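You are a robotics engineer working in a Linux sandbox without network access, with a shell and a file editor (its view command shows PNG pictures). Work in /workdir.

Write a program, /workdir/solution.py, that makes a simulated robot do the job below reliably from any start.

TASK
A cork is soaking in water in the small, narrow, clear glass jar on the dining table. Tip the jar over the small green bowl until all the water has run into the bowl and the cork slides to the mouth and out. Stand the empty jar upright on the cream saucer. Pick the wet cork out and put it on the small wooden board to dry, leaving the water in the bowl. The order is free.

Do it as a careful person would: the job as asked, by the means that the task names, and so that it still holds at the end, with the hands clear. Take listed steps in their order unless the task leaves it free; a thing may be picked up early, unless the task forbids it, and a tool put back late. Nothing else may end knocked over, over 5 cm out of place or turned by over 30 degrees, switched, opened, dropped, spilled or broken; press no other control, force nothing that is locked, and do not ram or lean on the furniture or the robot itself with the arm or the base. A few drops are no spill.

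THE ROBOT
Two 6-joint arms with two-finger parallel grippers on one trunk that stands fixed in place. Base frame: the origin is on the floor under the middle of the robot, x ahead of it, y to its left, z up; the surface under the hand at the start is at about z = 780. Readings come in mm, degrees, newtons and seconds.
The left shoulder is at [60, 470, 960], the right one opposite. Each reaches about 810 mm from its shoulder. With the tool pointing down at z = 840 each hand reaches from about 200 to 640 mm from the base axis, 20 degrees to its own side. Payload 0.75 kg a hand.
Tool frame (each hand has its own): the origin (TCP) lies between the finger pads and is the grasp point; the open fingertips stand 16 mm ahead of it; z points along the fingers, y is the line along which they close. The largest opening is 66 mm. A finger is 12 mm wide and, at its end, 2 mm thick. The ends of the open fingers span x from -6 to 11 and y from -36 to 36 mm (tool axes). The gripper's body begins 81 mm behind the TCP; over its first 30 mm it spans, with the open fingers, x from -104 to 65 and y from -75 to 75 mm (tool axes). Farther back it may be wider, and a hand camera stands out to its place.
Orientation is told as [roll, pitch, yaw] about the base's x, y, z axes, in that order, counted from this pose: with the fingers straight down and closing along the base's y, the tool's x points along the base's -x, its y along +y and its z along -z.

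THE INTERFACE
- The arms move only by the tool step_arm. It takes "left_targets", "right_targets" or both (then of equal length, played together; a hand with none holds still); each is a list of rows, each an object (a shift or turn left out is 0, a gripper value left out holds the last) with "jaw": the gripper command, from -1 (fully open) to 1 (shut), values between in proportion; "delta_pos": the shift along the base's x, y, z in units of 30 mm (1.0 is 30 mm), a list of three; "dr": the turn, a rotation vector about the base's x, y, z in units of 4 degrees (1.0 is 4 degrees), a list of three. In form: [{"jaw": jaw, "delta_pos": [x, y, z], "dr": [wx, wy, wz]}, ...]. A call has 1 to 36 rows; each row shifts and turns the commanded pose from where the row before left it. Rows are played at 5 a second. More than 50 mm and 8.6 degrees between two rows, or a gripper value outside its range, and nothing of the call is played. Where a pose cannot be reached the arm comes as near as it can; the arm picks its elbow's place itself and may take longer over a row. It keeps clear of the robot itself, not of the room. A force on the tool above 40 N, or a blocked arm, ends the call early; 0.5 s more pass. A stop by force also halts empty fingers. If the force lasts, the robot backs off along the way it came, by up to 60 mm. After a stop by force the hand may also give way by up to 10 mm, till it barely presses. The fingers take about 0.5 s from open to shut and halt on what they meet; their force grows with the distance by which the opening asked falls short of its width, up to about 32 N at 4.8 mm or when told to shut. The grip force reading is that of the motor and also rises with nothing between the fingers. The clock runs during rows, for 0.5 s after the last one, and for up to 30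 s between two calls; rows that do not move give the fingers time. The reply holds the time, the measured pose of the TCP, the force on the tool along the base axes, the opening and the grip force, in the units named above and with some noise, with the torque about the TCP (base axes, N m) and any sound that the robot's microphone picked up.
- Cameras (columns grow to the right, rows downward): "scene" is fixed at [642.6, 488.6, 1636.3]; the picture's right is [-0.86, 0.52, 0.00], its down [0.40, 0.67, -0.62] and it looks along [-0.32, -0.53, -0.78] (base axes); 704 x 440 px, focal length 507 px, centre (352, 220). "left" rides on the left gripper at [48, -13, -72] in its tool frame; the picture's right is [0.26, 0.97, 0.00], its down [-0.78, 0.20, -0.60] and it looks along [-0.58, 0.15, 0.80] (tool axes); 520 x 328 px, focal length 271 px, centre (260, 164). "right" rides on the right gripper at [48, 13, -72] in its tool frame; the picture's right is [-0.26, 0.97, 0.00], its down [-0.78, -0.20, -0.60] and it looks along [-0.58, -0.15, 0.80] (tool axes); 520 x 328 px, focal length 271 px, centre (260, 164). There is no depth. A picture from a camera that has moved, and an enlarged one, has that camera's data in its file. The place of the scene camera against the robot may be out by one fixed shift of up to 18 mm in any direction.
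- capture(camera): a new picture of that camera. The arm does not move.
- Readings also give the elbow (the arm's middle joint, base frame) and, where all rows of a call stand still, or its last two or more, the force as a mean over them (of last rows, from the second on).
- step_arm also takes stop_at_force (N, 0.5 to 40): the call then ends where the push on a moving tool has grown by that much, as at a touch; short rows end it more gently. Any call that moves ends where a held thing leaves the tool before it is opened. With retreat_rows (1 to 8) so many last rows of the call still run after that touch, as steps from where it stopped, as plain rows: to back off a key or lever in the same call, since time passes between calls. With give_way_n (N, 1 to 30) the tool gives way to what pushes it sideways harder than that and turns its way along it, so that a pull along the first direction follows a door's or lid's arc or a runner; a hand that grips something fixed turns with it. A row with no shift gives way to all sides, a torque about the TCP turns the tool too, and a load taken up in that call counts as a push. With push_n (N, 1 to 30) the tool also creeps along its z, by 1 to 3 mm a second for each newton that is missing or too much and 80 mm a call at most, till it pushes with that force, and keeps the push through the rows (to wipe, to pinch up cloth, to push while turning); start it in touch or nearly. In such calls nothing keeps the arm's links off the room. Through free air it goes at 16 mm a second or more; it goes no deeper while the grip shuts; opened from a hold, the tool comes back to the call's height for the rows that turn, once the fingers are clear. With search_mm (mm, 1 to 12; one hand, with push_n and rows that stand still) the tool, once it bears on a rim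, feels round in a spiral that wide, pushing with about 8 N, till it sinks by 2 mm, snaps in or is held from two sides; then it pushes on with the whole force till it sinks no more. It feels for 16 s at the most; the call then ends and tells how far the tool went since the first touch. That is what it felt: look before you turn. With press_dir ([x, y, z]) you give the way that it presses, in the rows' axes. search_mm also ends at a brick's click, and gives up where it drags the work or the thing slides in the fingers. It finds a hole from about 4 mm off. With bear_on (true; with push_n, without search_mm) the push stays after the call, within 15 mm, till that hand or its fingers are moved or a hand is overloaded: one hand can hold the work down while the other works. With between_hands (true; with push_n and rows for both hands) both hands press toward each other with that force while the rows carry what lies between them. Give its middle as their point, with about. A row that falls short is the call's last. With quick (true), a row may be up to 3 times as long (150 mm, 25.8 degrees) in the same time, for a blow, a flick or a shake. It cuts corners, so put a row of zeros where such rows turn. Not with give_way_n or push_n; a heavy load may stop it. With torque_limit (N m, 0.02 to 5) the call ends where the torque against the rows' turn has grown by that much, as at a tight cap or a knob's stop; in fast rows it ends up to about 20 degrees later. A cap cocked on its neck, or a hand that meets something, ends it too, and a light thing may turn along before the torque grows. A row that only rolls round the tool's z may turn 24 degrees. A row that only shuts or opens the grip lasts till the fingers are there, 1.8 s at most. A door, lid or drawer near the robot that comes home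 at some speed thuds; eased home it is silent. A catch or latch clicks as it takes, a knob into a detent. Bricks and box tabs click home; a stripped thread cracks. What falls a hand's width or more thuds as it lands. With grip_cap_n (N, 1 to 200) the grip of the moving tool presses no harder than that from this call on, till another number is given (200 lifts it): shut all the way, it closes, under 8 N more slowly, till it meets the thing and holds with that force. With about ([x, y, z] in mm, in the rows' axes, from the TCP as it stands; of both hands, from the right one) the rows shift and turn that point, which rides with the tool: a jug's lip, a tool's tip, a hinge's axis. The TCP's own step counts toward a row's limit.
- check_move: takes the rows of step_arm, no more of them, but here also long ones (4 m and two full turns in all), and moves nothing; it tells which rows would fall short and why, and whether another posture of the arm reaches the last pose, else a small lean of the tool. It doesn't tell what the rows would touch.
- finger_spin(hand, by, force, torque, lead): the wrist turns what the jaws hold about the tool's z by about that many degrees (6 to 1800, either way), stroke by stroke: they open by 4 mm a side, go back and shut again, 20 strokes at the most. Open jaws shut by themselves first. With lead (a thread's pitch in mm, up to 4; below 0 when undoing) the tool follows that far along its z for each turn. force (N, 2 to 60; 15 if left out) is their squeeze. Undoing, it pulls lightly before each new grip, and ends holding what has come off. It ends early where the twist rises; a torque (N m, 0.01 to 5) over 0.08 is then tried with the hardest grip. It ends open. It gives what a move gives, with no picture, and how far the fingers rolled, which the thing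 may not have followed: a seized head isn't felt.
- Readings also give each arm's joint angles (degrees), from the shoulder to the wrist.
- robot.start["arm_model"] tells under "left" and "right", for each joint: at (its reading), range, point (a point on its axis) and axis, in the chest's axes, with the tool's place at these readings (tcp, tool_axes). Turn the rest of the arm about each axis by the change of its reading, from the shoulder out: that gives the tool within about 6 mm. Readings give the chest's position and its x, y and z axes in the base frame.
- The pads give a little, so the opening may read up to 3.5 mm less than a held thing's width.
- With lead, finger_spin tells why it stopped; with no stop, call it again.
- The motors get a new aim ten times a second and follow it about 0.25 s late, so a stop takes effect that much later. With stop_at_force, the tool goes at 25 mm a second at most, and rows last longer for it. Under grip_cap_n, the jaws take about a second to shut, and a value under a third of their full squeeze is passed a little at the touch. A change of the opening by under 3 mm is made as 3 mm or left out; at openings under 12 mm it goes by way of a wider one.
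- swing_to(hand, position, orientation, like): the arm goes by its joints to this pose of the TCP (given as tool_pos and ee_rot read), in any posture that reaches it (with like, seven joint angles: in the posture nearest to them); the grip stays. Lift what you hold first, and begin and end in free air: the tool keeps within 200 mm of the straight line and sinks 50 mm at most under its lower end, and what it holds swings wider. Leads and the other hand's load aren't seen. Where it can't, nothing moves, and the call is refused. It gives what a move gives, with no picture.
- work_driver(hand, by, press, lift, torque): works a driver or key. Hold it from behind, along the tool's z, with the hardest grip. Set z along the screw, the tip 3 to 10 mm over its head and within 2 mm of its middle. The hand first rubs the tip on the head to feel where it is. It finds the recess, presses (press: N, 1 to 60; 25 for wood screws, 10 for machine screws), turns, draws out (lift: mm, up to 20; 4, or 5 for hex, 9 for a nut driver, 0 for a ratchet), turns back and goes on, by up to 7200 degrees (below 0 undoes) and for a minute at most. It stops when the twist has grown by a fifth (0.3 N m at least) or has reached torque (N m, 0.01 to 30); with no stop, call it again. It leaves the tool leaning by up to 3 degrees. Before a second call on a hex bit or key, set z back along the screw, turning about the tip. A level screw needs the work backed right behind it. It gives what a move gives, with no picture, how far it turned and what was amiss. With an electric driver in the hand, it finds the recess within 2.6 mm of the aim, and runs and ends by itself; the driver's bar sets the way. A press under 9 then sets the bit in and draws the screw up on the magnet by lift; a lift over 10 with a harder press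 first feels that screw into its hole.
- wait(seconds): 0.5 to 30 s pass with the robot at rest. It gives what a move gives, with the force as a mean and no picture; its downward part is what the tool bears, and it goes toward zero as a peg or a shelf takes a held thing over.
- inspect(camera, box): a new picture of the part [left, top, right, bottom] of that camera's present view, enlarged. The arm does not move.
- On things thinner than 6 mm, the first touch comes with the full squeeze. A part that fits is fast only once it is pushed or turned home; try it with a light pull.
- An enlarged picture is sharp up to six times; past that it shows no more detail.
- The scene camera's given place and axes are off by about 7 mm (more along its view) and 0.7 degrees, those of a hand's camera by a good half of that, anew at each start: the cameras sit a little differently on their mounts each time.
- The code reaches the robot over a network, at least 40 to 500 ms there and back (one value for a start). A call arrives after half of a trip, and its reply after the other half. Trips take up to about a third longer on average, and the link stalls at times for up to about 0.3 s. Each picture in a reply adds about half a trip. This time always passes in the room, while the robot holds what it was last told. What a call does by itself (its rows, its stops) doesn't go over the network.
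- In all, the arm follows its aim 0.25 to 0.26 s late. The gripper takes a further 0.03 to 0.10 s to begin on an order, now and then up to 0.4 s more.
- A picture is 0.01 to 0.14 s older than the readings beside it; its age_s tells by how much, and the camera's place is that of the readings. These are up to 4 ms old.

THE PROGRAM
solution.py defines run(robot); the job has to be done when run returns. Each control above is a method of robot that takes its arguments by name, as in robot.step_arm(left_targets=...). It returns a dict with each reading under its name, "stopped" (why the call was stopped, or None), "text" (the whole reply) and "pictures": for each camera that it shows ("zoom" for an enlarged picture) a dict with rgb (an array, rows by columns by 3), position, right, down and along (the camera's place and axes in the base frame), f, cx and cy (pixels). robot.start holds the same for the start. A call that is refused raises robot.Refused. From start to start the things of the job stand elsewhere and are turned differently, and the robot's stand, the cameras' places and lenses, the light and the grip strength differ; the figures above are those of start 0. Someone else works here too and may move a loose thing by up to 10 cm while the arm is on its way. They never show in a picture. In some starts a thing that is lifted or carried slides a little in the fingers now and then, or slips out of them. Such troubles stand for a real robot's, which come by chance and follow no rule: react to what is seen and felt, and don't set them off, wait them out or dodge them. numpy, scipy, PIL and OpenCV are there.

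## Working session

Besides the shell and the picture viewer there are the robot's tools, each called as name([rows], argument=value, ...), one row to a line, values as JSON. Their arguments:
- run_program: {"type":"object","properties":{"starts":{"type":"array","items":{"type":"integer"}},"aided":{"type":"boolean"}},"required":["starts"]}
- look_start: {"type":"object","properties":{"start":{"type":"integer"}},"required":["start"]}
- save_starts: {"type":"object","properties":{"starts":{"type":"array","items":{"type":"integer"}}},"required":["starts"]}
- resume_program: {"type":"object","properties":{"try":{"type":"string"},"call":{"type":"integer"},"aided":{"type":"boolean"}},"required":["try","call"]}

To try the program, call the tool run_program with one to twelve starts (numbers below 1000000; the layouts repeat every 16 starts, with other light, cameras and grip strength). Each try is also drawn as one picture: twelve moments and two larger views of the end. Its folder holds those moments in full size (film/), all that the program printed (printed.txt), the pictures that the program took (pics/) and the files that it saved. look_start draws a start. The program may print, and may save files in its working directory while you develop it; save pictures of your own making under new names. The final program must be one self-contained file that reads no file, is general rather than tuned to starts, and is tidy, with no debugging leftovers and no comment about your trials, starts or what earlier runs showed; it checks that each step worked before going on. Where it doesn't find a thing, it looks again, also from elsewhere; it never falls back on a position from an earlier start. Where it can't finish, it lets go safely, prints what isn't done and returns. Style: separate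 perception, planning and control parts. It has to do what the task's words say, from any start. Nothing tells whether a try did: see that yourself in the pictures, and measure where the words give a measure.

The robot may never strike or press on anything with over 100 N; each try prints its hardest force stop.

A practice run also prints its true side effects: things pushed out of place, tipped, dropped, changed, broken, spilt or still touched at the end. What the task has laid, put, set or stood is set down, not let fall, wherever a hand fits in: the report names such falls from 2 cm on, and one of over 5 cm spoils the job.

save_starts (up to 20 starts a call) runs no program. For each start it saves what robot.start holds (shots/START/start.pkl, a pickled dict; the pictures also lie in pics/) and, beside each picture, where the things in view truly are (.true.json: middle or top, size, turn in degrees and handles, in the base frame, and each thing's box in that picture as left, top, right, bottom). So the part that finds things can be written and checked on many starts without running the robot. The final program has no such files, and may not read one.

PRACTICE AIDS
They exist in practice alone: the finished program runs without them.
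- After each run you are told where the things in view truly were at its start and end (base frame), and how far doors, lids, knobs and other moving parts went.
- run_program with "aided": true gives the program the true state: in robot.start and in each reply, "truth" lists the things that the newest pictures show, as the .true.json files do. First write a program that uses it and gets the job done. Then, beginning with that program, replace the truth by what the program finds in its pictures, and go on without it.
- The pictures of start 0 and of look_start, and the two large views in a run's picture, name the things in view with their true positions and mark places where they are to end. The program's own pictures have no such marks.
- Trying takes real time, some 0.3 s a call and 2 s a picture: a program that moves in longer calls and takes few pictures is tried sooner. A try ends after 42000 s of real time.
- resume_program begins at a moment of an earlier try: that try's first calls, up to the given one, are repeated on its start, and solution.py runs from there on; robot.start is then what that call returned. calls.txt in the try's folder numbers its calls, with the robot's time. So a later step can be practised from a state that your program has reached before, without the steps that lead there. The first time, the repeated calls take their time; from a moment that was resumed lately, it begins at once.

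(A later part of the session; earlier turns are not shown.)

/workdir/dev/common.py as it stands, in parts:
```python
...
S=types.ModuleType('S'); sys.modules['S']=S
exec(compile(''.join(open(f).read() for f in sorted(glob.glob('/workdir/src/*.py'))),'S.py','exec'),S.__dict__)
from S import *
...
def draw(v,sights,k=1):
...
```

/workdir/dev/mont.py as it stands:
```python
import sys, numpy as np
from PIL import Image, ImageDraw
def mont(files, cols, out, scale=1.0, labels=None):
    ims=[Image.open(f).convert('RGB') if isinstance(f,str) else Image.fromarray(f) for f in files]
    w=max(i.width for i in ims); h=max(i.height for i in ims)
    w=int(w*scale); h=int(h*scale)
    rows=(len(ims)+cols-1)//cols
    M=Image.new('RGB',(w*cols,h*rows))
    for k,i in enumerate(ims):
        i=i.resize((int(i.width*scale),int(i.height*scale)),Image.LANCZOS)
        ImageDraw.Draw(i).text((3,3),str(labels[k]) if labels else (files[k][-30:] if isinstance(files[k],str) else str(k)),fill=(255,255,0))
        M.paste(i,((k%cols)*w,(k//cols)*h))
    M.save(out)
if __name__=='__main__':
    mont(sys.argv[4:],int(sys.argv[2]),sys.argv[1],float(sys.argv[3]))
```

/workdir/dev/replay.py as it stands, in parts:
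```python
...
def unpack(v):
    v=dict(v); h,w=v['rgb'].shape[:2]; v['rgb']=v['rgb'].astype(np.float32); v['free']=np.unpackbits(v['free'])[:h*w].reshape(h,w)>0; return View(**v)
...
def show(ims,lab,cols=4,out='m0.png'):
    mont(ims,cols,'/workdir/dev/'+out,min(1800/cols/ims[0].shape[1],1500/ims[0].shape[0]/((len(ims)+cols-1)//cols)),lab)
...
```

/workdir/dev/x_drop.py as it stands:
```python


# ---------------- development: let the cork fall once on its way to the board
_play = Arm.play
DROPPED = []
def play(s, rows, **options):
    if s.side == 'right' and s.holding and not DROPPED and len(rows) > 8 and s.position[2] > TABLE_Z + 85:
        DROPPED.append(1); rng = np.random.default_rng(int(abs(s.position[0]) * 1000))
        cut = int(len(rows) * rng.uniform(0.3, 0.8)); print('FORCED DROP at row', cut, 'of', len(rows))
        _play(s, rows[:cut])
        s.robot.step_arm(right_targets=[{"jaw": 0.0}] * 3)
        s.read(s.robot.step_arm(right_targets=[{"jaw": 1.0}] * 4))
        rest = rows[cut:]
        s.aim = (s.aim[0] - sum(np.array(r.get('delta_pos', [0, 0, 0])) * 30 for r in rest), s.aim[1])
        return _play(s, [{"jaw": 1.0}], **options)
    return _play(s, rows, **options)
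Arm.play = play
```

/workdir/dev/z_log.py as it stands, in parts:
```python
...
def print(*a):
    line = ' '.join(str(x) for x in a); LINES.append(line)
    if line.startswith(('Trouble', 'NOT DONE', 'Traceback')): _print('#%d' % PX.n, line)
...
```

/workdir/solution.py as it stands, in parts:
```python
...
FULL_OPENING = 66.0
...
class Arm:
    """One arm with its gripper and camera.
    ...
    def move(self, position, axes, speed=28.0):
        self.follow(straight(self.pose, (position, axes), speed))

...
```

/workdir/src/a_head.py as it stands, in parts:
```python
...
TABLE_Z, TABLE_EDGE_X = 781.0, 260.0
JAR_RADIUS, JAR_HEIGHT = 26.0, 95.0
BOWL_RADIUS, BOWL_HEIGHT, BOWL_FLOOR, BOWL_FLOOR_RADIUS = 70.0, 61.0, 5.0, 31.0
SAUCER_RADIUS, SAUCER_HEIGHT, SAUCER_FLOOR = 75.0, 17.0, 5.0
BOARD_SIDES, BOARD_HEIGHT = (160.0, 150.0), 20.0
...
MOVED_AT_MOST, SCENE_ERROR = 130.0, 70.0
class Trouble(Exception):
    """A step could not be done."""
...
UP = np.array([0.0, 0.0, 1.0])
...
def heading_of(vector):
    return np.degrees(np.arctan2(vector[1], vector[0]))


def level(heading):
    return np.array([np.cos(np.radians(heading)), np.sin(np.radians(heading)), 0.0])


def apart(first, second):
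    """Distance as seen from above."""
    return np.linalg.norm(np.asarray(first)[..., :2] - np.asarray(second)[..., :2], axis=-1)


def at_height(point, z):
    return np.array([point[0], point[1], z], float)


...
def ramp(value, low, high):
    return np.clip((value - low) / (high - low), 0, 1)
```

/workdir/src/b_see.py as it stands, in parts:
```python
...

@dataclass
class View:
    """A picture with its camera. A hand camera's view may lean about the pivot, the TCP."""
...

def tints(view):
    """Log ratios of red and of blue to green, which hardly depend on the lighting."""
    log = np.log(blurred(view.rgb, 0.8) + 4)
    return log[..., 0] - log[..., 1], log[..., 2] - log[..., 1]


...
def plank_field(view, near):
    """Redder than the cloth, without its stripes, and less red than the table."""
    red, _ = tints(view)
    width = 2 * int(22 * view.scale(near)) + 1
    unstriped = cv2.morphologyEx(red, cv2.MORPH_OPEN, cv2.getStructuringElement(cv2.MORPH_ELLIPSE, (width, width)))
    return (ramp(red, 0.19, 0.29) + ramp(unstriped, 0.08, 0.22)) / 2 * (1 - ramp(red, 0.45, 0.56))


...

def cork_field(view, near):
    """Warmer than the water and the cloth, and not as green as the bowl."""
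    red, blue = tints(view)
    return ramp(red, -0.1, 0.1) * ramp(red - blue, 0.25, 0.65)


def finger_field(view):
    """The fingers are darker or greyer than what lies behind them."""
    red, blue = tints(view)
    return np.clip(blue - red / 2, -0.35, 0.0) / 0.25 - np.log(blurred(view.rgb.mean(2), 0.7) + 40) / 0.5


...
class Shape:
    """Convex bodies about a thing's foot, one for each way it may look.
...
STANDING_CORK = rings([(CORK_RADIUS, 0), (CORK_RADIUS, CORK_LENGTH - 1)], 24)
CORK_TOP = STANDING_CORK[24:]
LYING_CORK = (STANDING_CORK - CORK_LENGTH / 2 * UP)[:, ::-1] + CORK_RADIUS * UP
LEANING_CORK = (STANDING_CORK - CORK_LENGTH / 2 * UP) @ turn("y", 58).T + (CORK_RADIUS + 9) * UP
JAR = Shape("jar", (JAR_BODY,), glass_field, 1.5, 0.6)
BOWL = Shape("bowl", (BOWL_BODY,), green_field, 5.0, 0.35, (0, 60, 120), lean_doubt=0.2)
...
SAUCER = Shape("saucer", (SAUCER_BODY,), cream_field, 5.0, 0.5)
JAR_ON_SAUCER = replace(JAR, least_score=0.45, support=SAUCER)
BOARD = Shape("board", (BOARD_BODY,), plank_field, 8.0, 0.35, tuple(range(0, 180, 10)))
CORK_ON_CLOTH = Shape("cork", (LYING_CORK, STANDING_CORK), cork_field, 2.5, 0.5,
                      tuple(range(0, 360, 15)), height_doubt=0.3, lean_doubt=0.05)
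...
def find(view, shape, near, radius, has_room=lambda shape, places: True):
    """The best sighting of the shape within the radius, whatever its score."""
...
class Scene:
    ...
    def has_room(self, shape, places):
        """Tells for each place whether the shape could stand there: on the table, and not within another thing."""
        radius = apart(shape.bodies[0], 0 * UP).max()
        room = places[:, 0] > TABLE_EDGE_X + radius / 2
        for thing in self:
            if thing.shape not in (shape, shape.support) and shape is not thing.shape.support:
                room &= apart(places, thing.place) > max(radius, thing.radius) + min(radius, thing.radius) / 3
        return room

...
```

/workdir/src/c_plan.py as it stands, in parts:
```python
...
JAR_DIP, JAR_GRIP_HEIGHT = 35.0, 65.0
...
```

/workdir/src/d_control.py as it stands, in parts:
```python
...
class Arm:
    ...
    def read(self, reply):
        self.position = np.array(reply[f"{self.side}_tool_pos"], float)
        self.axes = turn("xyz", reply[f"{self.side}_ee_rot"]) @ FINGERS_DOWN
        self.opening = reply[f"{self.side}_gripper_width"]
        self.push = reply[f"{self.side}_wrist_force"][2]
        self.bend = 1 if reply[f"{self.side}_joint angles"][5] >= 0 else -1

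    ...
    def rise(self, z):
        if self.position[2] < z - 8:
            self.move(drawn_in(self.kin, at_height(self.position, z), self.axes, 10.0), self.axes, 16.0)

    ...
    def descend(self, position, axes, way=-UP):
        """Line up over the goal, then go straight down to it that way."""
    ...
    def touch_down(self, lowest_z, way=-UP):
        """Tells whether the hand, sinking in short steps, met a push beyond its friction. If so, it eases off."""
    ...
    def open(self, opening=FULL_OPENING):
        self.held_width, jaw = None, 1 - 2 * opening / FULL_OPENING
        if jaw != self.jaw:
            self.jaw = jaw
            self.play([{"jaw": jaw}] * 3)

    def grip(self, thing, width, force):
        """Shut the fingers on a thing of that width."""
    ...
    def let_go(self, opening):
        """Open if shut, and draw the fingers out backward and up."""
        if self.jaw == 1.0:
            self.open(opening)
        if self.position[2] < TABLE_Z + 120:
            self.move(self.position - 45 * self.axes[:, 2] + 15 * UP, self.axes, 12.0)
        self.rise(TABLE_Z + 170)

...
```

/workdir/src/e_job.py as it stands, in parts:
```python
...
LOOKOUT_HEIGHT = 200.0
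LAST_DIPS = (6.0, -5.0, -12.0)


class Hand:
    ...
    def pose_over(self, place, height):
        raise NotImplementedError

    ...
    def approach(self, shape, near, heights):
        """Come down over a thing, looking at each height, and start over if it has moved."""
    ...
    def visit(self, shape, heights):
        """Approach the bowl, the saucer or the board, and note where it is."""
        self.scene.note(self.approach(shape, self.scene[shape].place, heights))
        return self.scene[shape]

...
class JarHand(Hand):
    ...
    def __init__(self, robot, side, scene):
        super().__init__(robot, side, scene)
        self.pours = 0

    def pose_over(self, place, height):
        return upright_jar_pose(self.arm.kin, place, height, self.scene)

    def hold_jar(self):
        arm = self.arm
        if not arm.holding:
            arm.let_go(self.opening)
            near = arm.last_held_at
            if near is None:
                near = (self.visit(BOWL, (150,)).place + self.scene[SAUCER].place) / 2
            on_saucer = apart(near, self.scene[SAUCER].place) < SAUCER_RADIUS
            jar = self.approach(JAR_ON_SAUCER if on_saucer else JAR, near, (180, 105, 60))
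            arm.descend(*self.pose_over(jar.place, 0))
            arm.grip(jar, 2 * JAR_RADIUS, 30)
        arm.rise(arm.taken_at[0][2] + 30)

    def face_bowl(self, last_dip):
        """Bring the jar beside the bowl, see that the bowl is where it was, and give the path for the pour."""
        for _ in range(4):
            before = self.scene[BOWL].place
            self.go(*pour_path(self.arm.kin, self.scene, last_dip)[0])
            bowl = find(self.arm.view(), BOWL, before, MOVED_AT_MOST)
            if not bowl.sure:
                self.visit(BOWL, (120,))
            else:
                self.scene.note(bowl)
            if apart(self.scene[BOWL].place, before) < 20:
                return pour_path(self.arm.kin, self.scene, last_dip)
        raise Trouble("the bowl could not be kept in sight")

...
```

```bash
cd /workdir/runs; ls -d 005*; for s in 19 30; do echo == $s; (cat 005_start$s/log.txt 2>/dev/null || cat 005_start$s/printed.txt) | cut -c1-170 | grep -E "true glass|jaw|Trouble|TEXT|^#[0-9]+ l " | head -50; done
```

```text
005_start16
005_start18
005_start19
005_start21
005_start23
005_start24
005_start25
005_start27
005_start28
005_start29
005_start30
005_start31
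== 19
      true glass jar [470.0, 120.0, 828.0]
#4 l t=13.4 n=3 [466.1 115.9 950.5] err [ 2.  -4.6  6.4] dq [ 0.   0.2 -1.2 -0.5 -0.9 -0. ] way -++++- F [2.0, -0.1, 5.3] w 66.0
#6 l t=16.0 n=2 [467.2 118.  909.1] err [ 0.4  0.8 -0.3] dq [-0.2  0.   0.  -0.1 -0.2 -0.1] way -++++- F [1.8, -0.4, 4.9] w 66.0
#8 l t=19.4 n=7 [469.8 119.7 851.1] err [-1.1  1.5 -1.9] dq [ 0.1 -0.1  0.4  0.4  0.4 -0.2] way -+++-- F [2.1, -2.9, 5.7] w 66.0
#9 jaw 47.3 25.1 [469.3, 121.5, 848.2]
   TEXT stopped in row 7 (left hand): the held thing left the tool; the commanded pose is now the measured one ['stopped in row 7 (left hand): the held thing left the too
#11 jaw 0.0 17.5 [468.9, 121.9, 954.9]
#11 l t=25.8 n=7 [469.3 121.5 958. ] err [-0.4  0.4 -3.1] dq [ 0.1  0.1  0.5  1.5  0.6 -1.3] way -----+ F [3.7, -1.2, 1.6] w 0.0
Trouble: the left hand lost its hold.
#12 jaw 66.0 0.0 [468.8, 122.0, 954.8]
#13 l t=29.4 n=3 [468.8 122.  988. ] err [1.7 0.2 9.3] dq [ 0.  -0.8 -0.1  0.7  0.6 -0.1] way -----+ F [-0.9, -0.4, -7.8] w 66.0
#14 l t=30.9 n=2 [ 469.8  119.7 1028. ] err [-1.  -0.7 -1. ] dq [ 0.2  0.   0.1 -0.3  0.   0.3] way -----+ F [0.0, -1.8, -9.2] w 66.0
#16 l t=33.7 n=3 [470.1 119.  953.9] err [-2.5 -0.7  3.8] dq [ 0.  -0.5  0.1 -0.6 -0.6  0.6] way -++++- F [1.2, -1.3, 5.5] w 66.0
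#18 l t=36.1 n=2 [470.4 121.1 911.5] err [ 1.4  2.6 -1.4] dq [-0.2  0.   0.2  0.4  0.4 -0.7] way -++++- F [-1.4, 0.4, 2.8] w 66.0
#20 l t=38.2 n=1 [470.1 120.9 907.1] err [-0.1  1.  -1.5] dq [ 0.  -0.   0.1 -0.4  0.4  0.3] way ++++-- F [-3.7, 2.8, 3.4] w 66.0
#21 l t=40.7 n=7 [470.1 120.9 851.3] err [ 0.7 -0.7  0. ] dq [ 0.   0.1 -0.2 -0.1  0.1  0.4] way ++++-- F [2.7, -1.1, 5.9] w 66.0
#22 jaw 47.3 24.6 [470.3, 120.3, 851.0]
   TEXT stopped in row 6 (left hand): the held thing left the tool; the commanded pose is now the measured one ['stopped in row 6 (left hand): the held thing left the too
      true glass jar [468. 123. 828.] tilt 0 yaw -71.0
#24 jaw 0.0 18.1 [470.4, 118.5, 945.2]
#24 l t=46.8 n=7 [470.3 120.3 958. ] err [  0.1  -1.8 -12.8] dq [ 0.1  1.6  0.6  5.1  0.3 -5.2] way +----+ F [0.1, -1.1, 0.1] w 0.0
Trouble: the left hand lost its hold.
#25 jaw 66.0 0.0 [470.4, 118.4, 945.4]
#26 l t=50.4 n=3 [470.4 118.4 988. ] err [ 0.7 -2.6 -0.5] dq [ 0.1  0.4 -0.3  1.3 -0.2 -1.1] way +----+ F [-0.5, -1.8, -8.3] w 66.0
#27 l t=51.9 n=2 [ 470.1  120.9 1028. ] err [ 1.  -0.7  0.5] dq [ 0.1  0.1 -0.2 -0.2  0.3  0.1] way -----+ F [-1.0, -1.0, -8.4] w 66.0
#29 l t=54.6 n=3 [460.3 120.4 951. ] err [-2.3 -0.5  2.1] dq [ 0.1 -0.4  0.3  0.1 -0.3  0.1] way +++++- F [2.4, 1.3, 6.1] w 66.0
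#31 l t=57.0 n=2 [467.1 122.  910.2] err [ 0.5 -0.7  0.3] dq [-0.   0.1 -0.3 -0.6 -0.2  0.7] way -++++- F [-0.3, -0.8, 4.5] w 66.0
#33 l t=60.3 n=7 [468.  121.9 850.6] err [-0.2  3.5 -0.9] dq [-0.2 -0.2  0.6  0.9  0.  -1.2] way -+++-- F [0.3, -1.8, 4.6] w 66.0
#34 jaw 49.0 25.5 [467.6, 125.4, 849.6]
   TEXT stopped in row 6 (left hand): the held thing left the tool; the commanded pose is now the measured one ['stopped in row 6 (left hand): the held thing left the too
      true glass jar [465. 127. 828.] tilt 0 yaw -62.0
#36 jaw 0.0 19.5 [468.6, 126.2, 944.2]
#36 l t=66.4 n=7 [467.6 125.4 958. ] err [  1.    0.8 -13.8] dq [-0.1  1.5  0.9  5.5  0.4 -5.8] way -----+ F [-2.6, 1.1, -1.0] w 0.0
Trouble: the left hand lost its hold.
#37 jaw 65.6 0.0 [468.7, 126.1, 944.3]
#38 l t=70.2 n=3 [468.7 126.1 988. ] err [ 1.9  1.  -1.9] dq [-0.2  0.3  0.2  1.7  0.3 -2. ] way -----+ F [1.6, -1.4, -9.0] w 65.6
#39 l t=71.7 n=2 [ 468.   121.9 1028. ] err [ 2.1  1.1 -0.9] dq [-0.2  0.3 -0.5 -1.2 -0.4  0.9] way +----+ F [1.2, -1.0, -9.1] w 65.6
#41 l t=74.5 n=3 [461.5 127.7 952.9] err [-3.4 -1.7  2.9] dq [ 0.3 -0.5  0.1 -0.6 -0.3  0.9] way +++++- F [2.7, -1.2, 5.5] w 65.6
#43 l t=76.9 n=2 [464.2 126.6 910.4] err [-0.3  0.1  0. ] dq [-0.  -0.   0.1  0.4 -0.1 -0.5] way -++++- F [1.7, -1.0, 4.6] w 65.6
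#45 l t=80.1 n=7 [465.1 127.1 851.7] err [-1.   2.2 -0.8] dq [ 0.  -0.3  0.5  0.8  0.4 -0.7] way -+++-- F [2.4, -2.0, 4.9] w 65.6
#46 jaw 49.6 25.5 [463.6, 129.4, 850.4]
      true glass jar [467. 130. 930.] tilt 1 yaw -61.0
#47 l t=84.4 n=7 [463.6 129.4 958. ] err [ 2.1  2.1 -6. ] dq [-0.1  0.6  0.1  0.1  0.6 -0. ] way -----+ F [2.3, -0.9, -10.0] w 49.6
      true glass jar [405. -59. 940.] tilt 0 yaw -79.0
#48 l t=87.0 n=8 [405.2 -56.3 963. ] err [-0.9 -0.  -0.9] dq [ 0.1 -0.1  0.3  0.2  0.3 -0.3] way ++---+ F [-11.7, 12.9, -1.3] w 49.6
      true glass jar [388. -40. 929.] tilt 1 yaw -80.0
#50 l t=89.3 n=1 [389.4 -35.4 954.2] err [-2.1 -2.1 -3.4] dq [ 0.1  0.6 -0.4 -0.4 -0.6  0.5] way --+++- F [12.8, -15.6, -5.5] w 49.6
      true glass jar [357. -56. 926.] tilt 39 yaw -51.0
#53 l t=93.4 n=8 [365.7 -49.  940.1] err [2.  1.6 2.9] dq [ 0.2 -0.6  0.2 -2.7  1.3  2.2] way ++++++ F [3.1, -1.9, 2.6] w 49.6
      true glass jar [360. -82. 912.] tilt 85 yaw -36.0
== 30
      true glass jar [470.0, 20.0, 828.0]
#4 l t=12.5 n=3 [443.9  18.7 947.3] err [  1.1   0.8 -21.2] dq [-0.2  2.3 -0.5 -0.9 -0.4  0.3] way +++++- F [2.4, -0.5, 5.5] w 65.9
#6 l t=15.3 n=1 [444.9  15.  907.2] err [ 0.2  2.1 -3.7] dq [-0.2  0.2  0.3  0.4  0.  -0.7] way +++++- F [3.2, -0.8, 4.8] w 65.9
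#8 l t=17.7 n=1 [444.8  10.8 900.5] err [ 1.3  1.2 -0.6] dq [-0.2  0.1  0.   0.2 -0.  -0.2] way ++-++- F [-10.1, 10.5, 4.8] w 65.9
#9 l t=20.1 n=6 [444.8  10.8 849.8] err [-3.7 -2.4 -0.8] dq [ 0.5 -0.   0.2  0.2  0.4  0.4] way ++++-- F [0.3, 2.1, 4.9] w 65.9
      true glass jar [466.  19. 828.] tilt 0 yaw -90.0
#10 jaw 46.9 32.7 [441.4, 8.3, 848.8]
      true glass jar [462.  12. 936.] tilt 1 yaw -91.0
#11 l t=24.5 n=7 [441.4   8.3 958. ] err [-4.6 -1.9 -6.4] dq [ 0.5  0.3  0.6  0.8  0.4 -0.7] way +----+ F [-0.9, -1.0, -10.1] w 46.9
   TEXT stopped in row 4 (left hand): the held thing left the tool; the commanded pose is now the measured one ['heard: thud', 'stopped in row 4 (left hand): the held thi
      true glass jar [480. -71. 805.] tilt 90 yaw -158.0
#13 jaw 0.0 24.1 [422.0, -58.2, 962.2]
#13 l t=28.9 n=6 [ 402.8 -129.7  963. ] err [19.2 71.5 -0.8] dq [ -5.  -10.8  19.8  11.7   6.7 -13.5] way ++---+ F [-2.3, 2.6, -3.3] w 0.0
Trouble: the left hand lost its hold.
#14 jaw 65.9 0.0 [421.7, -58.9, 963.0]
#15 l t=32.7 n=2 [421.7 -58.9 988. ] err [ 2.6 -3.8 19.8] dq [-0.  -0.6 -1.9 -0.6 -0.6  0.9] way +----+ F [-0.4, -0.4, -9.1] w 65.9
#16 l t=34.5 n=3 [ 444.8   10.8 1028. ] err [1.1 2.5 4.4] dq [-0.2 -0.5 -0.  -0.7 -0.1  0.8] way --+--+ F [13.9, -13.4, -1.9] w 65.9
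#18 l t=37.5 n=4 [448.9 -67.3 955.7] err [-4.9  3.6 -1.3] dq [ 0.1 -1.1  2.3  1.9  0.8 -2.1] way ++-++- F [-11.6, 14.3, 1.7] w 65.9
#20 l t=40.3 n=3 [444.  -63.7 988. ] err [ 3.2 -2.  -9.2] dq [-0.   1.4 -0.9 -0.6  0.1  0.2] way +----+ F [-0.4, 0.3, -8.6] w 65.9
#21 l t=41.9 n=2 [ 448.9  -67.3 1028. ] err [ 0.4 -0.3  1.3] dq [ 0.1  0.1 -0.7 -1.  -0.5  1.2] way +----+ F [3.5, -2.8, -7.1] w 65.9
#23 l t=45.0 n=3 [ 521.2  -50.1 1048. ] err [-1.1 -1.5  4.1] dq [ 0.2 -0.1 -0.5 -0.3 -0.2 -0. ] way -+---+ F [-20.4, 18.5, -6.5] w 65.9
#24 l t=45.0 n=6 [614.9 -97.7 952.6] err [-94.8  46.1  99.5] dq [  1.5 -29.2  36.    7.2   5.2  -9.7] way -+---+ F None w 65.9
Trouble: the left arm cannot reach that far.
#25 l t=49.2 n=4 [ 444.8   10.8 1028. ] err [-3.3  1.8  0.4] dq [ 0.1 -0.7  0.9  0.   0.2  0.7] way --+++- F [14.9, -13.7, 0.7] w 65.9
#27 l t=52.5 n=4 [ 534.8   10.8 1048. ] err [ 1.1 -0.9 -0.4] dq [-0.   0.1  0.3  0.7  0.8 -1.1] way -+---+ F [-18.4, 13.3, -4.5] w 65.9
#29 l t=56.3 n=7 [445.  -39.  955.6] err [3.9 5.5 1.8] dq [-0.8 -0.1 -0.   0.4 -0.9  0. ] way ++-+-- F [-19.5, 15.1, -0.6] w 65.9
#31 l t=58.9 n=2 [448.9 -33.5 988. ] err [ 0.3 -2.6 -6.1] dq [ 0.1  1.2 -0.9  0.3 -0.3  0.1] way +----+ F [0.8, -0.7, -8.3] w 65.9
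#32 l t=60.4 n=2 [ 442.5  -36.9 1028. ] err [ 1.2 -1.3  1.2] dq [ 0.1  0.3 -0.7 -0.1  0.1  0.4] way +----+ F [1.2, -0.3, -7.9] w 65.9
#34 l t=64.0 n=7 [ 529.1  -33.8 1048. ] err [-3.5 -0.8  6.1] dq [ 0.4 -0.7  0.1 -0.9 -0.1 -0.1] way ++--++ F [-6.5, 8.1, 0.2] w 65.9
#35 l t=64.0 n=5 [608.1 -88.8 956.8] err [-82.5  54.2  97.3] dq [ -1.  -29.6  37.3  13.3   3.  -18.8] way ++--++ F None w 65.9
Trouble: the left arm cannot reach that far.
#36 l t=68.1 n=4 [ 444.8   10.8 1028. ] err [-0.4  4.8 -2.4] dq [-0.3 -0.6  1.2  0.1  0.4 -0.1] way +-+++- F [15.8, -12.6, 0.5] w 65.9
#38 l t=71.5 n=4 [ 534.8   10.8 1048. ] err [-1.1 -1.7  2.2] dq [ 0.2 -0.1  0.   0.2  0.3 -0.5] way -+---+ F [-18.4, 13.1, -5.6] w 65.9
#40 l t=74.9 n=6 [459.7 -71.3 956.4] err [-2.1  2.2  0.4] dq [ 0.  -0.6  0.7 -0.4 -0.1  0.7] way +++++- F [1.0, 1.0, 5.5] w 65.9
#42 l t=77.5 n=2 [457.6 -69.1 988. ] err [ 2.3 -3.5 -6.8] dq [ 0.1  1.3 -1.1  0.1  0.1 -0. ] way +----+ F [0.3, -0.1, -8.2] w 65.9
#43 l t=79.1 n=2 [ 459.7  -71.3 1028. ] err [-0.7 -0.2 -1.6] dq [ 0.1 -0.1  0.5 -0.   0.5 -0.4] way +----+ F [0.1, -0.6, -8.2] w 65.9
#45 l t=82.3 n=3 [ 527.  -49. 1048.] err [-1.4  0.7  5.3] dq [-0.  -0.4 -0.1  0.3 -0.4 -0.2] way -+---+ F [-20.6, 18.0, -5.0] w 65.9
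#46 l t=82.3 n=6 [611.8 -97.  953. ] err [-86.2  48.7 100.3] dq [  1.7 -29.3  36.2   3.3   6.4  -4.3] way -+---+ F None w 65.9
Trouble: the left arm cannot reach that far.
#47 l t=86.6 n=4 [ 444.8   10.8 1028. ] err [-0.7  1.6  0.1] dq [-0.1 -0.2 -0.  -0.5 -0.6  0.6] way --+++- F [14.5, -13.7, -0.2] w 65.9
#49 l t=89.8 n=5 [325.  -13.3 960. ] err [3.1 1.2 3.4] dq [-0.3 -0.3 -0.1 -0.5  0.2  0.6] way +-+++- F [7.6, -8.3, -4.7] w 65.9
#51 l t=92.4 n=2 [328.1 -12.1 988. ] err [0.5 0.  0.6] dq [ 0.  -0.1  0.   0.1  0.2 -0. ] way +----+ F [-0.3, -0.6, -8.2] w 65.9
#52 l t=94.6 n=5 [ 222.4   10.3 1028. ] err [0.2 0.6 3.4] dq [-0.2 -0.4 -0.   0.3 -0.2 -0.3] way +-+--+ F [6.0, -13.5, -1.5] w 65.9
#54 l t=98.0 n=5 [217.8 111.4 952.7] err [-1.7  0.   6.6] dq [ 0.3 -1.2 -0.4 -3.3  0.3  3.7] way --++-- F [6.9, -11.6, -2.8] w 65.9
#56 l t=101.1 n=2 [206.3 126.5 906.5] err [-1.7  5.5 -2.3] dq [ 0.1 -0.9  0.8 -1.1  1.3  1.8] way -+++-- F [-0.9, -2.5, 6.8] w 65.9
#58 l t=104.5 n=6 [204.6 132.  988. ] err [-3.1 -3.5  0.8] dq [-0.1  0.7 -0.3  2.  -1.4 -2.2] way -----+ F [-3.1, -2.7, -7.6] w 65.9
#59 l t=106.5 n=4 [ 246.2   59.9 1028. ] err [ 1.  -1.1 -9.2] dq [-0.2  1.2  0.1  1.1 -0.1 -1.8] way ++--++ F [-7.8, 9.1, -2.3] w 65.9
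#61 l t=109.5 n=4 [218.6  -2.1 957.1] err [-2.1  0.8 -2.7] dq [ 0.2  0.1  0.3 -0.2  0.1  0.5] way ++-++- F [-4.5, 11.9, 2.3] w 65.9
#63 l t=112.3 n=3 [216.5  -1.3 988. ] err [0.3 0.3 0.8] dq [ 0.1 -0.2  0.2  0.4  0.4 -0.8] way +----+ F [-0.4, -1.9, -8.9] w 65.9
#64 l t=113.9 n=2 [ 207.7  -37.  1028. ] err [ 1.5 -0.4 -1.1] dq [-0.   0.2  0.   0.   0.3  0. ] way ++---+ F [-6.1, 13.3, -2.7] w 65.9
```

```bash
cd /workdir; cp -r src dev/src_016; python - <<'EOF'
import re
p='src/b_see.py'; s=open(p).read()
s=s.replace('''def tints(view):
''','''def wider_than(image, width):
    """The image without its bright parts that are narrower than that many pixels."""
    disc = cv2.getStructuringElement(cv2.MORPH_ELLIPSE, (2 * int(width / 2) + 1,) * 2)
    return cv2.morphologyEx(image, cv2.MORPH_OPEN, disc)


def tints(view):
''',1)
s=s.replace('''    width = 2 * int(22 * view.scale(near)) + 1
    unstriped = cv2.morphologyEx(red, cv2.MORPH_OPEN, cv2.getStructuringElement(cv2.MORPH_ELLIPSE, (width, width)))
''','''    unstriped = wider_than(red, 44 * view.scale(near))
''',1)
s=s.replace('''def cork_field(view, near):
    """Warmer than the water and the cloth, and not as green as the bowl."""
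    red, blue = tints(view)
    return ramp(red, -0.1, 0.1) * ramp(red - blue, 0.25, 0.65)
''','''def cork_field(view, near):
    """Warmer than the water and the saucer, and not as green as the bowl."""
    red, blue = tints(view)
    return ramp(red, -0.1, 0.1) * ramp(red - blue, 0.25, 0.65)


def stray_cork_field(view, near):
    """Redder than the cloth, wider than its fringes and narrower than the board."""
    reddish, scale = ramp(tints(view)[0], 0.19, 0.29), view.scale(near)
    return np.maximum(wider_than(reddish, 8 * scale) - wider_than(np.maximum(reddish, ~view.free), 40 * scale), 0)
''',1)
old=s[s.index('CORK_ON_CLOTH = Shape'):s.index('@dataclass\nclass Sighting')]
new='''CORK_ON_CLOTH = Shape("cork", (LYING_CORK, STANDING_CORK), stray_cork_field, 2.5, 0.45,
                      tuple(range(0, 360, 15)), height_doubt=0.3, lean_doubt=0.05)
CORK_IN_BOWL = replace(CORK_ON_CLOTH, bodies=(LYING_CORK, STANDING_CORK, LEANING_CORK), field=cork_field,
                       least_score=0.5, height_doubt=5.0, ground_z=TABLE_Z + BOWL_FLOOR)
CORK_ON_BOARD = replace(CORK_ON_CLOTH, bodies=(LYING_CORK, STANDING_CORK, CORK_TOP), field=cream_field,
                        least_score=0.5, ground_z=TABLE_Z + BOARD_HEIGHT)


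'''
s=s.replace(old,new,1)
s=s.replace('''                room &= apart(places, thing.place) > max(radius, thing.radius) + min(radius, thing.radius) / 3
''','''                half_width = np.ptp(thing.body[:, :2], axis=0).min() / 2
                room &= apart(places, thing.place) > max(radius, half_width) + min(radius, half_width) / 3
''',1)
open(p,'w').write(s)

p='src/e_job.py'; s=open(p).read()
s=s.replace('''LAST_DIPS = (6.0, -5.0, -12.0)
''','''FIRST_LIFT, MOST_REGRIPS = 30.0, 3
LAST_DIPS = (6.0, -5.0, -12.0)
''',1)
s=s.replace('''        self.pours = 0

''','''        self.pours = self.regrips = 0

''',1)
old=s[s.index('    def hold_jar(self):'):s.index('    def face_bowl')]
new='''    def jar_left_behind(self):
        """A jar that slid in the fingers during the first lift shows its outline that much lower."""
        view = self.arm.view()
        foot = view.pivot - JAR_GRIP_HEIGHT * UP
        lifted, left_behind = (find(view, JAR, foot - slide * UP, 8).score for slide in (0, FIRST_LIFT))
        return left_behind > max(lifted, 0.8)

    def hold_jar(self):
        arm = self.arm
        if arm.holding:
            return arm.rise(arm.taken_at[0][2] + FIRST_LIFT)
        arm.let_go(self.opening)
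        near = arm.last_held_at
        if near is None:
            near = (self.visit(BOWL, (150,)).place + self.scene[SAUCER].place) / 2
        on_saucer = apart(near, self.scene[SAUCER].place) < SAUCER_RADIUS
        jar = self.approach(JAR_ON_SAUCER if on_saucer else JAR, near, (180, 105, 60))
        arm.descend(*self.pose_over(jar.place, 0))
        arm.grip(jar, 2 * JAR_RADIUS, 30)
        arm.rise(arm.position[2] + FIRST_LIFT)
        if self.regrips < MOST_REGRIPS and self.jar_left_behind():
            self.regrips += 1
            arm.touch_down(arm.taken_at[0][2])
            arm.let_go(self.opening)
            raise Trouble("the jar slid in the fingers")

'''
s=s.replace(old,new,1)
open(p,'w').write(s)
EOF
cd dev; cat t_scene.py; timeout 550 python t_scene.py 2>&1 | tail -15
```

```text
from common import *
from multiprocessing import Pool
def one(n):
    if isinstance(n,str): st=pickle.load(open(f'/workdir/runs/{n}/log.pkl','rb'))[0][1]; TT=st['truth']
    else: st=pickle.load(open(f'/workdir/shots/{n}/start.pkl','rb')); TT=json.load(open(f'/workdir/shots/{n}/pics/000_scene.true.json'))['things']
    T={t['name']:at_height(t['centre'],781) for t in TT}
    T['bread']=T['saucer']+[334,-254,0]
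    pic=st['pictures']['scene']; sc=Scene(pic); v=View.of(pic,sc.gains); row=[]; SS=[]
    for sh,k in((BOWL,'bowl'),(SAUCER,'saucer'),(BOARD,'wooden board'),(BREAD_BOWL,'bread')):
        s=sc.things.get(sh) or sc.survey(pic,sh); SS.append(s)
        pass
        s2=find(v,sh,sc[BOWL].place if sh is BREAD_BOWL else WORK_AREA,WORK_RADIUS,lambda shp,P:(sc.has_room(shp,P) if sh is not BOWL else P[:,0]>290)&(apart(P,T[k])>130))
        row.append([*(s.place-T[k])[:2],s.score,s2.score])
        if s2.score>s.score-.12 or apart(s.place,T[k])>70: print(n,k,'%.2f'%s.score,s.place-T[k],'false %.2f'%s2.score,s2.place,s2.place-T[k],flush=True)
    return n,np.array(row),v.position,draw(v,SS)
if __name__=='__main__':
    R=Pool(os.cpu_count()).map(one,sorted(int(x) for x in os.listdir('/workdir/shots'))+['011_start201','011_start211']); A=np.array([r[1] for r in R]); np.set_printoptions(precision=2)
    for k,nm in enumerate(['bowl','saucer','board','bread']):
        rel=A[:,k,:2]-A[:,0,:2]; print(nm,'abs err max',np.sort(np.linalg.norm(A[:,k,:2],axis=1))[-3:].round(),'rel to bowl max',np.linalg.norm(rel,axis=1).max().round(),'scores',np.sort(A[:,k,2])[:5],'false',np.sort(A[:,k,3])[-4:],'least margin',np.sort(A[:,k,2]-A[:,k,3])[:4])
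    mg=A[:,:,2]-A[:,:,3]; idx=list(np.argsort(mg[:,2])[:4])+list(np.argsort(mg[:,3])[:2])+list(np.argsort(mg[:,0])[:2])+list(np.argsort(mg[:,1])[:1])
    mont([R[i][3] for i in idx],3,'m0.png',.8,[R[i][0] for i in idx])
102 wooden board 0.52 [22.8 11.2 -0. ] false 0.53 [ 382.2 -475.9  781. ] [ -37.8 -195.9   -0. ]
109 bread 0.41 [-12.3   0.6   0. ] false 0.41 [ 432.6 -540.1  781. ] [-371.4 -466.1   -0. ]
13 bread 0.26 [-19.1  22.   -0. ] false 0.24 [388.4 362.3 781. ] [-415.6  436.3   -0. ]
337 wooden board 0.25 [-13.5  -8.7   0. ] false 0.25 [ 414.4 -470.1  781. ] [  -5.6 -240.1    0. ]
352 bread 0.25 [-397.4 -425.     0. ] false 0.25 [ 406.6 -449.   781. ] [-397.4 -425.     0. ]
bowl abs err max [46. 46. 54.] rel to bowl max 0.0 scores [0.49 0.49 0.52 0.53 0.56] false [0.12 0.14 0.14 0.15] least margin [0.38 0.4  0.47 0.49]
saucer abs err max [48. 52. 61.] rel to bowl max 15.0 scores [0.74 0.84 0.9  0.9  0.92] false [0.54 0.57 0.58 0.62] least margin [0.28 0.35 0.38 0.38]
board abs err max [45. 45. 60.] rel to bowl max 19.0 scores [0.25 0.41 0.44 0.45 0.46] false [0.42 0.43 0.51 0.53] least margin [-0.01 -0.    0.13  0.14]
bread abs err max [ 63.  67. 582.] rel to bowl max 585.0 scores [0.25 0.26 0.41 0.44 0.47] false [0.46 0.48 0.58 0.62] least margin [-0.    0.    0.02  0.15]
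```

```bash
cd /workdir/dev; sed "s#/workdir/src/#/workdir/dev/src_016/#" common.py > common_old.py; sed "s/from common import/from common_old import/; s/m0.png/m1.png/" t_scene.py > t_scene_old.py; timeout 550 python t_scene_old.py 2>&1 | tail -15; rm common_old.py t_scene_old.py
```

```text
102 wooden board 0.52 [22.8 11.2 -0. ] false 0.53 [ 382.2 -475.9  781. ] [ -37.8 -195.9   -0. ]
109 bread 0.41 [-12.3   0.6   0. ] false 0.41 [ 432.6 -540.1  781. ] [-371.4 -466.1   -0. ]
13 bread 0.26 [-19.1  22.   -0. ] false 0.24 [388.4 362.3 781. ] [-415.6  436.3   -0. ]
337 wooden board 0.25 [-13.5  -8.7   0. ] false 0.25 [ 414.4 -470.1  781. ] [  -5.6 -240.1    0. ]
352 bread 0.25 [-397.4 -425.     0. ] false 0.25 [ 406.6 -449.   781. ] [-397.4 -425.     0. ]
bowl abs err max [46. 46. 54.] rel to bowl max 0.0 scores [0.49 0.49 0.52 0.53 0.56] false [0.12 0.14 0.14 0.15] least margin [0.38 0.4  0.47 0.49]
saucer abs err max [48. 52. 61.] rel to bowl max 15.0 scores [0.74 0.84 0.9  0.9  0.92] false [0.54 0.57 0.58 0.62] least margin [0.28 0.35 0.38 0.38]
board abs err max [45. 45. 60.] rel to bowl max 19.0 scores [0.25 0.41 0.44 0.45 0.46] false [0.42 0.43 0.51 0.53] least margin [-0.01 -0.    0.13  0.14]
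bread abs err max [ 63.  67. 582.] rel to bowl max 585.0 scores [0.25 0.26 0.41 0.44 0.47] false [0.46 0.48 0.58 0.62] least margin [-0.    0.    0.02  0.15]
```

View /workdir/dev/m0.png

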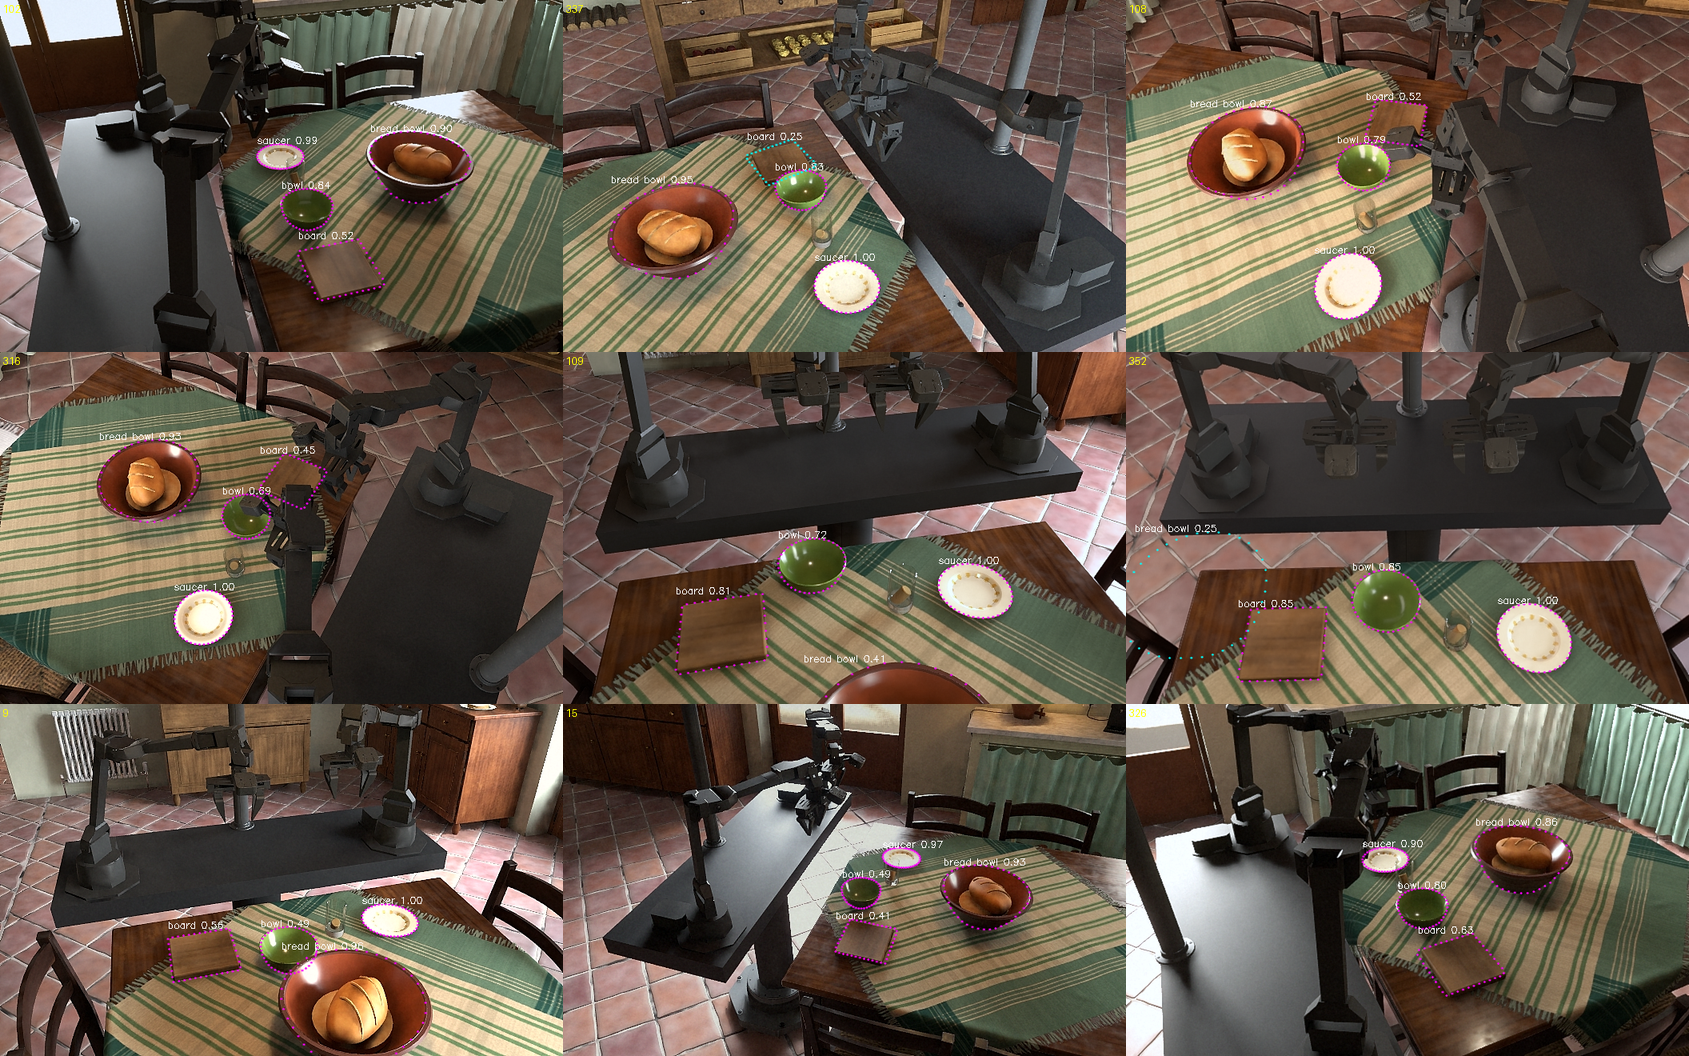

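```bash
cd /workdir/dev; cat > t_fb.py <<'EOF'
from replay import *
data=pickle.load(open('cloth.pkl','rb')); F=[];ims=[];lab=[]
for d,n,v,p,T in data:
    if p[0][2]<950: continue
    v=unpack(v); near=at_height(p[0]-50*level(heading_of(p[1][:,0])),TABLE_Z); b=T['wooden board']['centre']
    s=find(v,BOARD,near,MOVED_AT_MOST,lambda s,pl:(apart(pl,b)>110)&(pl[:,0]>315)&(apart(pl,T['bowl']['centre'])>130))
    F.append(s.score)
    if s.score>.3: ims.append(draw(v,[s])); lab.append(f'{d[9:]} #{n}')
print(np.sort(F)[::-1][:20].round(2).tolist())
if ims: show(ims[:12],lab[:12],4)
EOF
timeout 550 python t_fb.py; cd ../runs; grep -h "find board" 015_*/log.txt 016_*/log.txt 011_*/log.txt | grep -v "^#0 " | awk '{print $4}' | sort | head -20 | tr '\n' ' '
```

```text
[0.33, 0.31, 0.3, 0.29, 0.25, 0.25, 0.24, 0.24, 0.23, 0.23, 0.23, 0.23, 0.22, 0.22, 0.22, 0.22, 0.22, 0.21, 0.21, 0.2]
0.12 0.62 0.63 0.63 0.64 0.64 0.65 0.67 0.67 0.67 0.68 0.68 0.68 0.68 0.69 0.69 0.69 0.69 0.69 0.69 
```

```bash
cd /workdir; sed -i 's/plank_field, 8.0, 0.35,/plank_field, 8.0, 0.4,/' src/b_see.py; cat > dev/x_slide.py <<'EOF'


# ---------------- development: let the jar stay behind at the first lift
_grip, _rise = Arm.grip, Arm.rise
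SLID = []
def rise(s, z):
    if s.side == 'left' and s.holding and not SLID:
        SLID.append(1); print('FORCED SLIDE'); held = s.held_width; s.held_width = None
        s.jaw = 1 - 2 * 60 / FULL_OPENING; s.play([{"jaw": s.jaw}] * 3)
        _rise(s, z - 5 * (int(abs(s.position[0]) * 10) % 3))
        s.jaw = 1.0; s.play([{"jaw": s.jaw}] * 3, grip_cap_n=30); s.held_width = s.opening
        return s.move(at_height(s.position, z), s.axes, 16.0)
    return _rise(s, z)
Arm.rise = rise
EOF
dev/build.sh dev; cd dev; timeout 300 python mock.py 2>&1 | tail -8; cd ..; cat dev/x_drop.py dev/x_slide.py >> solution.py; python -m py_compile solution.py; rm -rf __pycache__
```

```text
1209 solution.py
8 clock 129 calls 65 pics 21
9 clock 126 calls 62 pics 21
10 clock 120 calls 62 pics 21
11 clock 120 calls 61 pics 21
12 clock 121 calls 61 pics 21
13 clock 127 calls 64 pics 21
14 clock 123 calls 64 pics 21
15 clock 121 calls 64 pics 21
```

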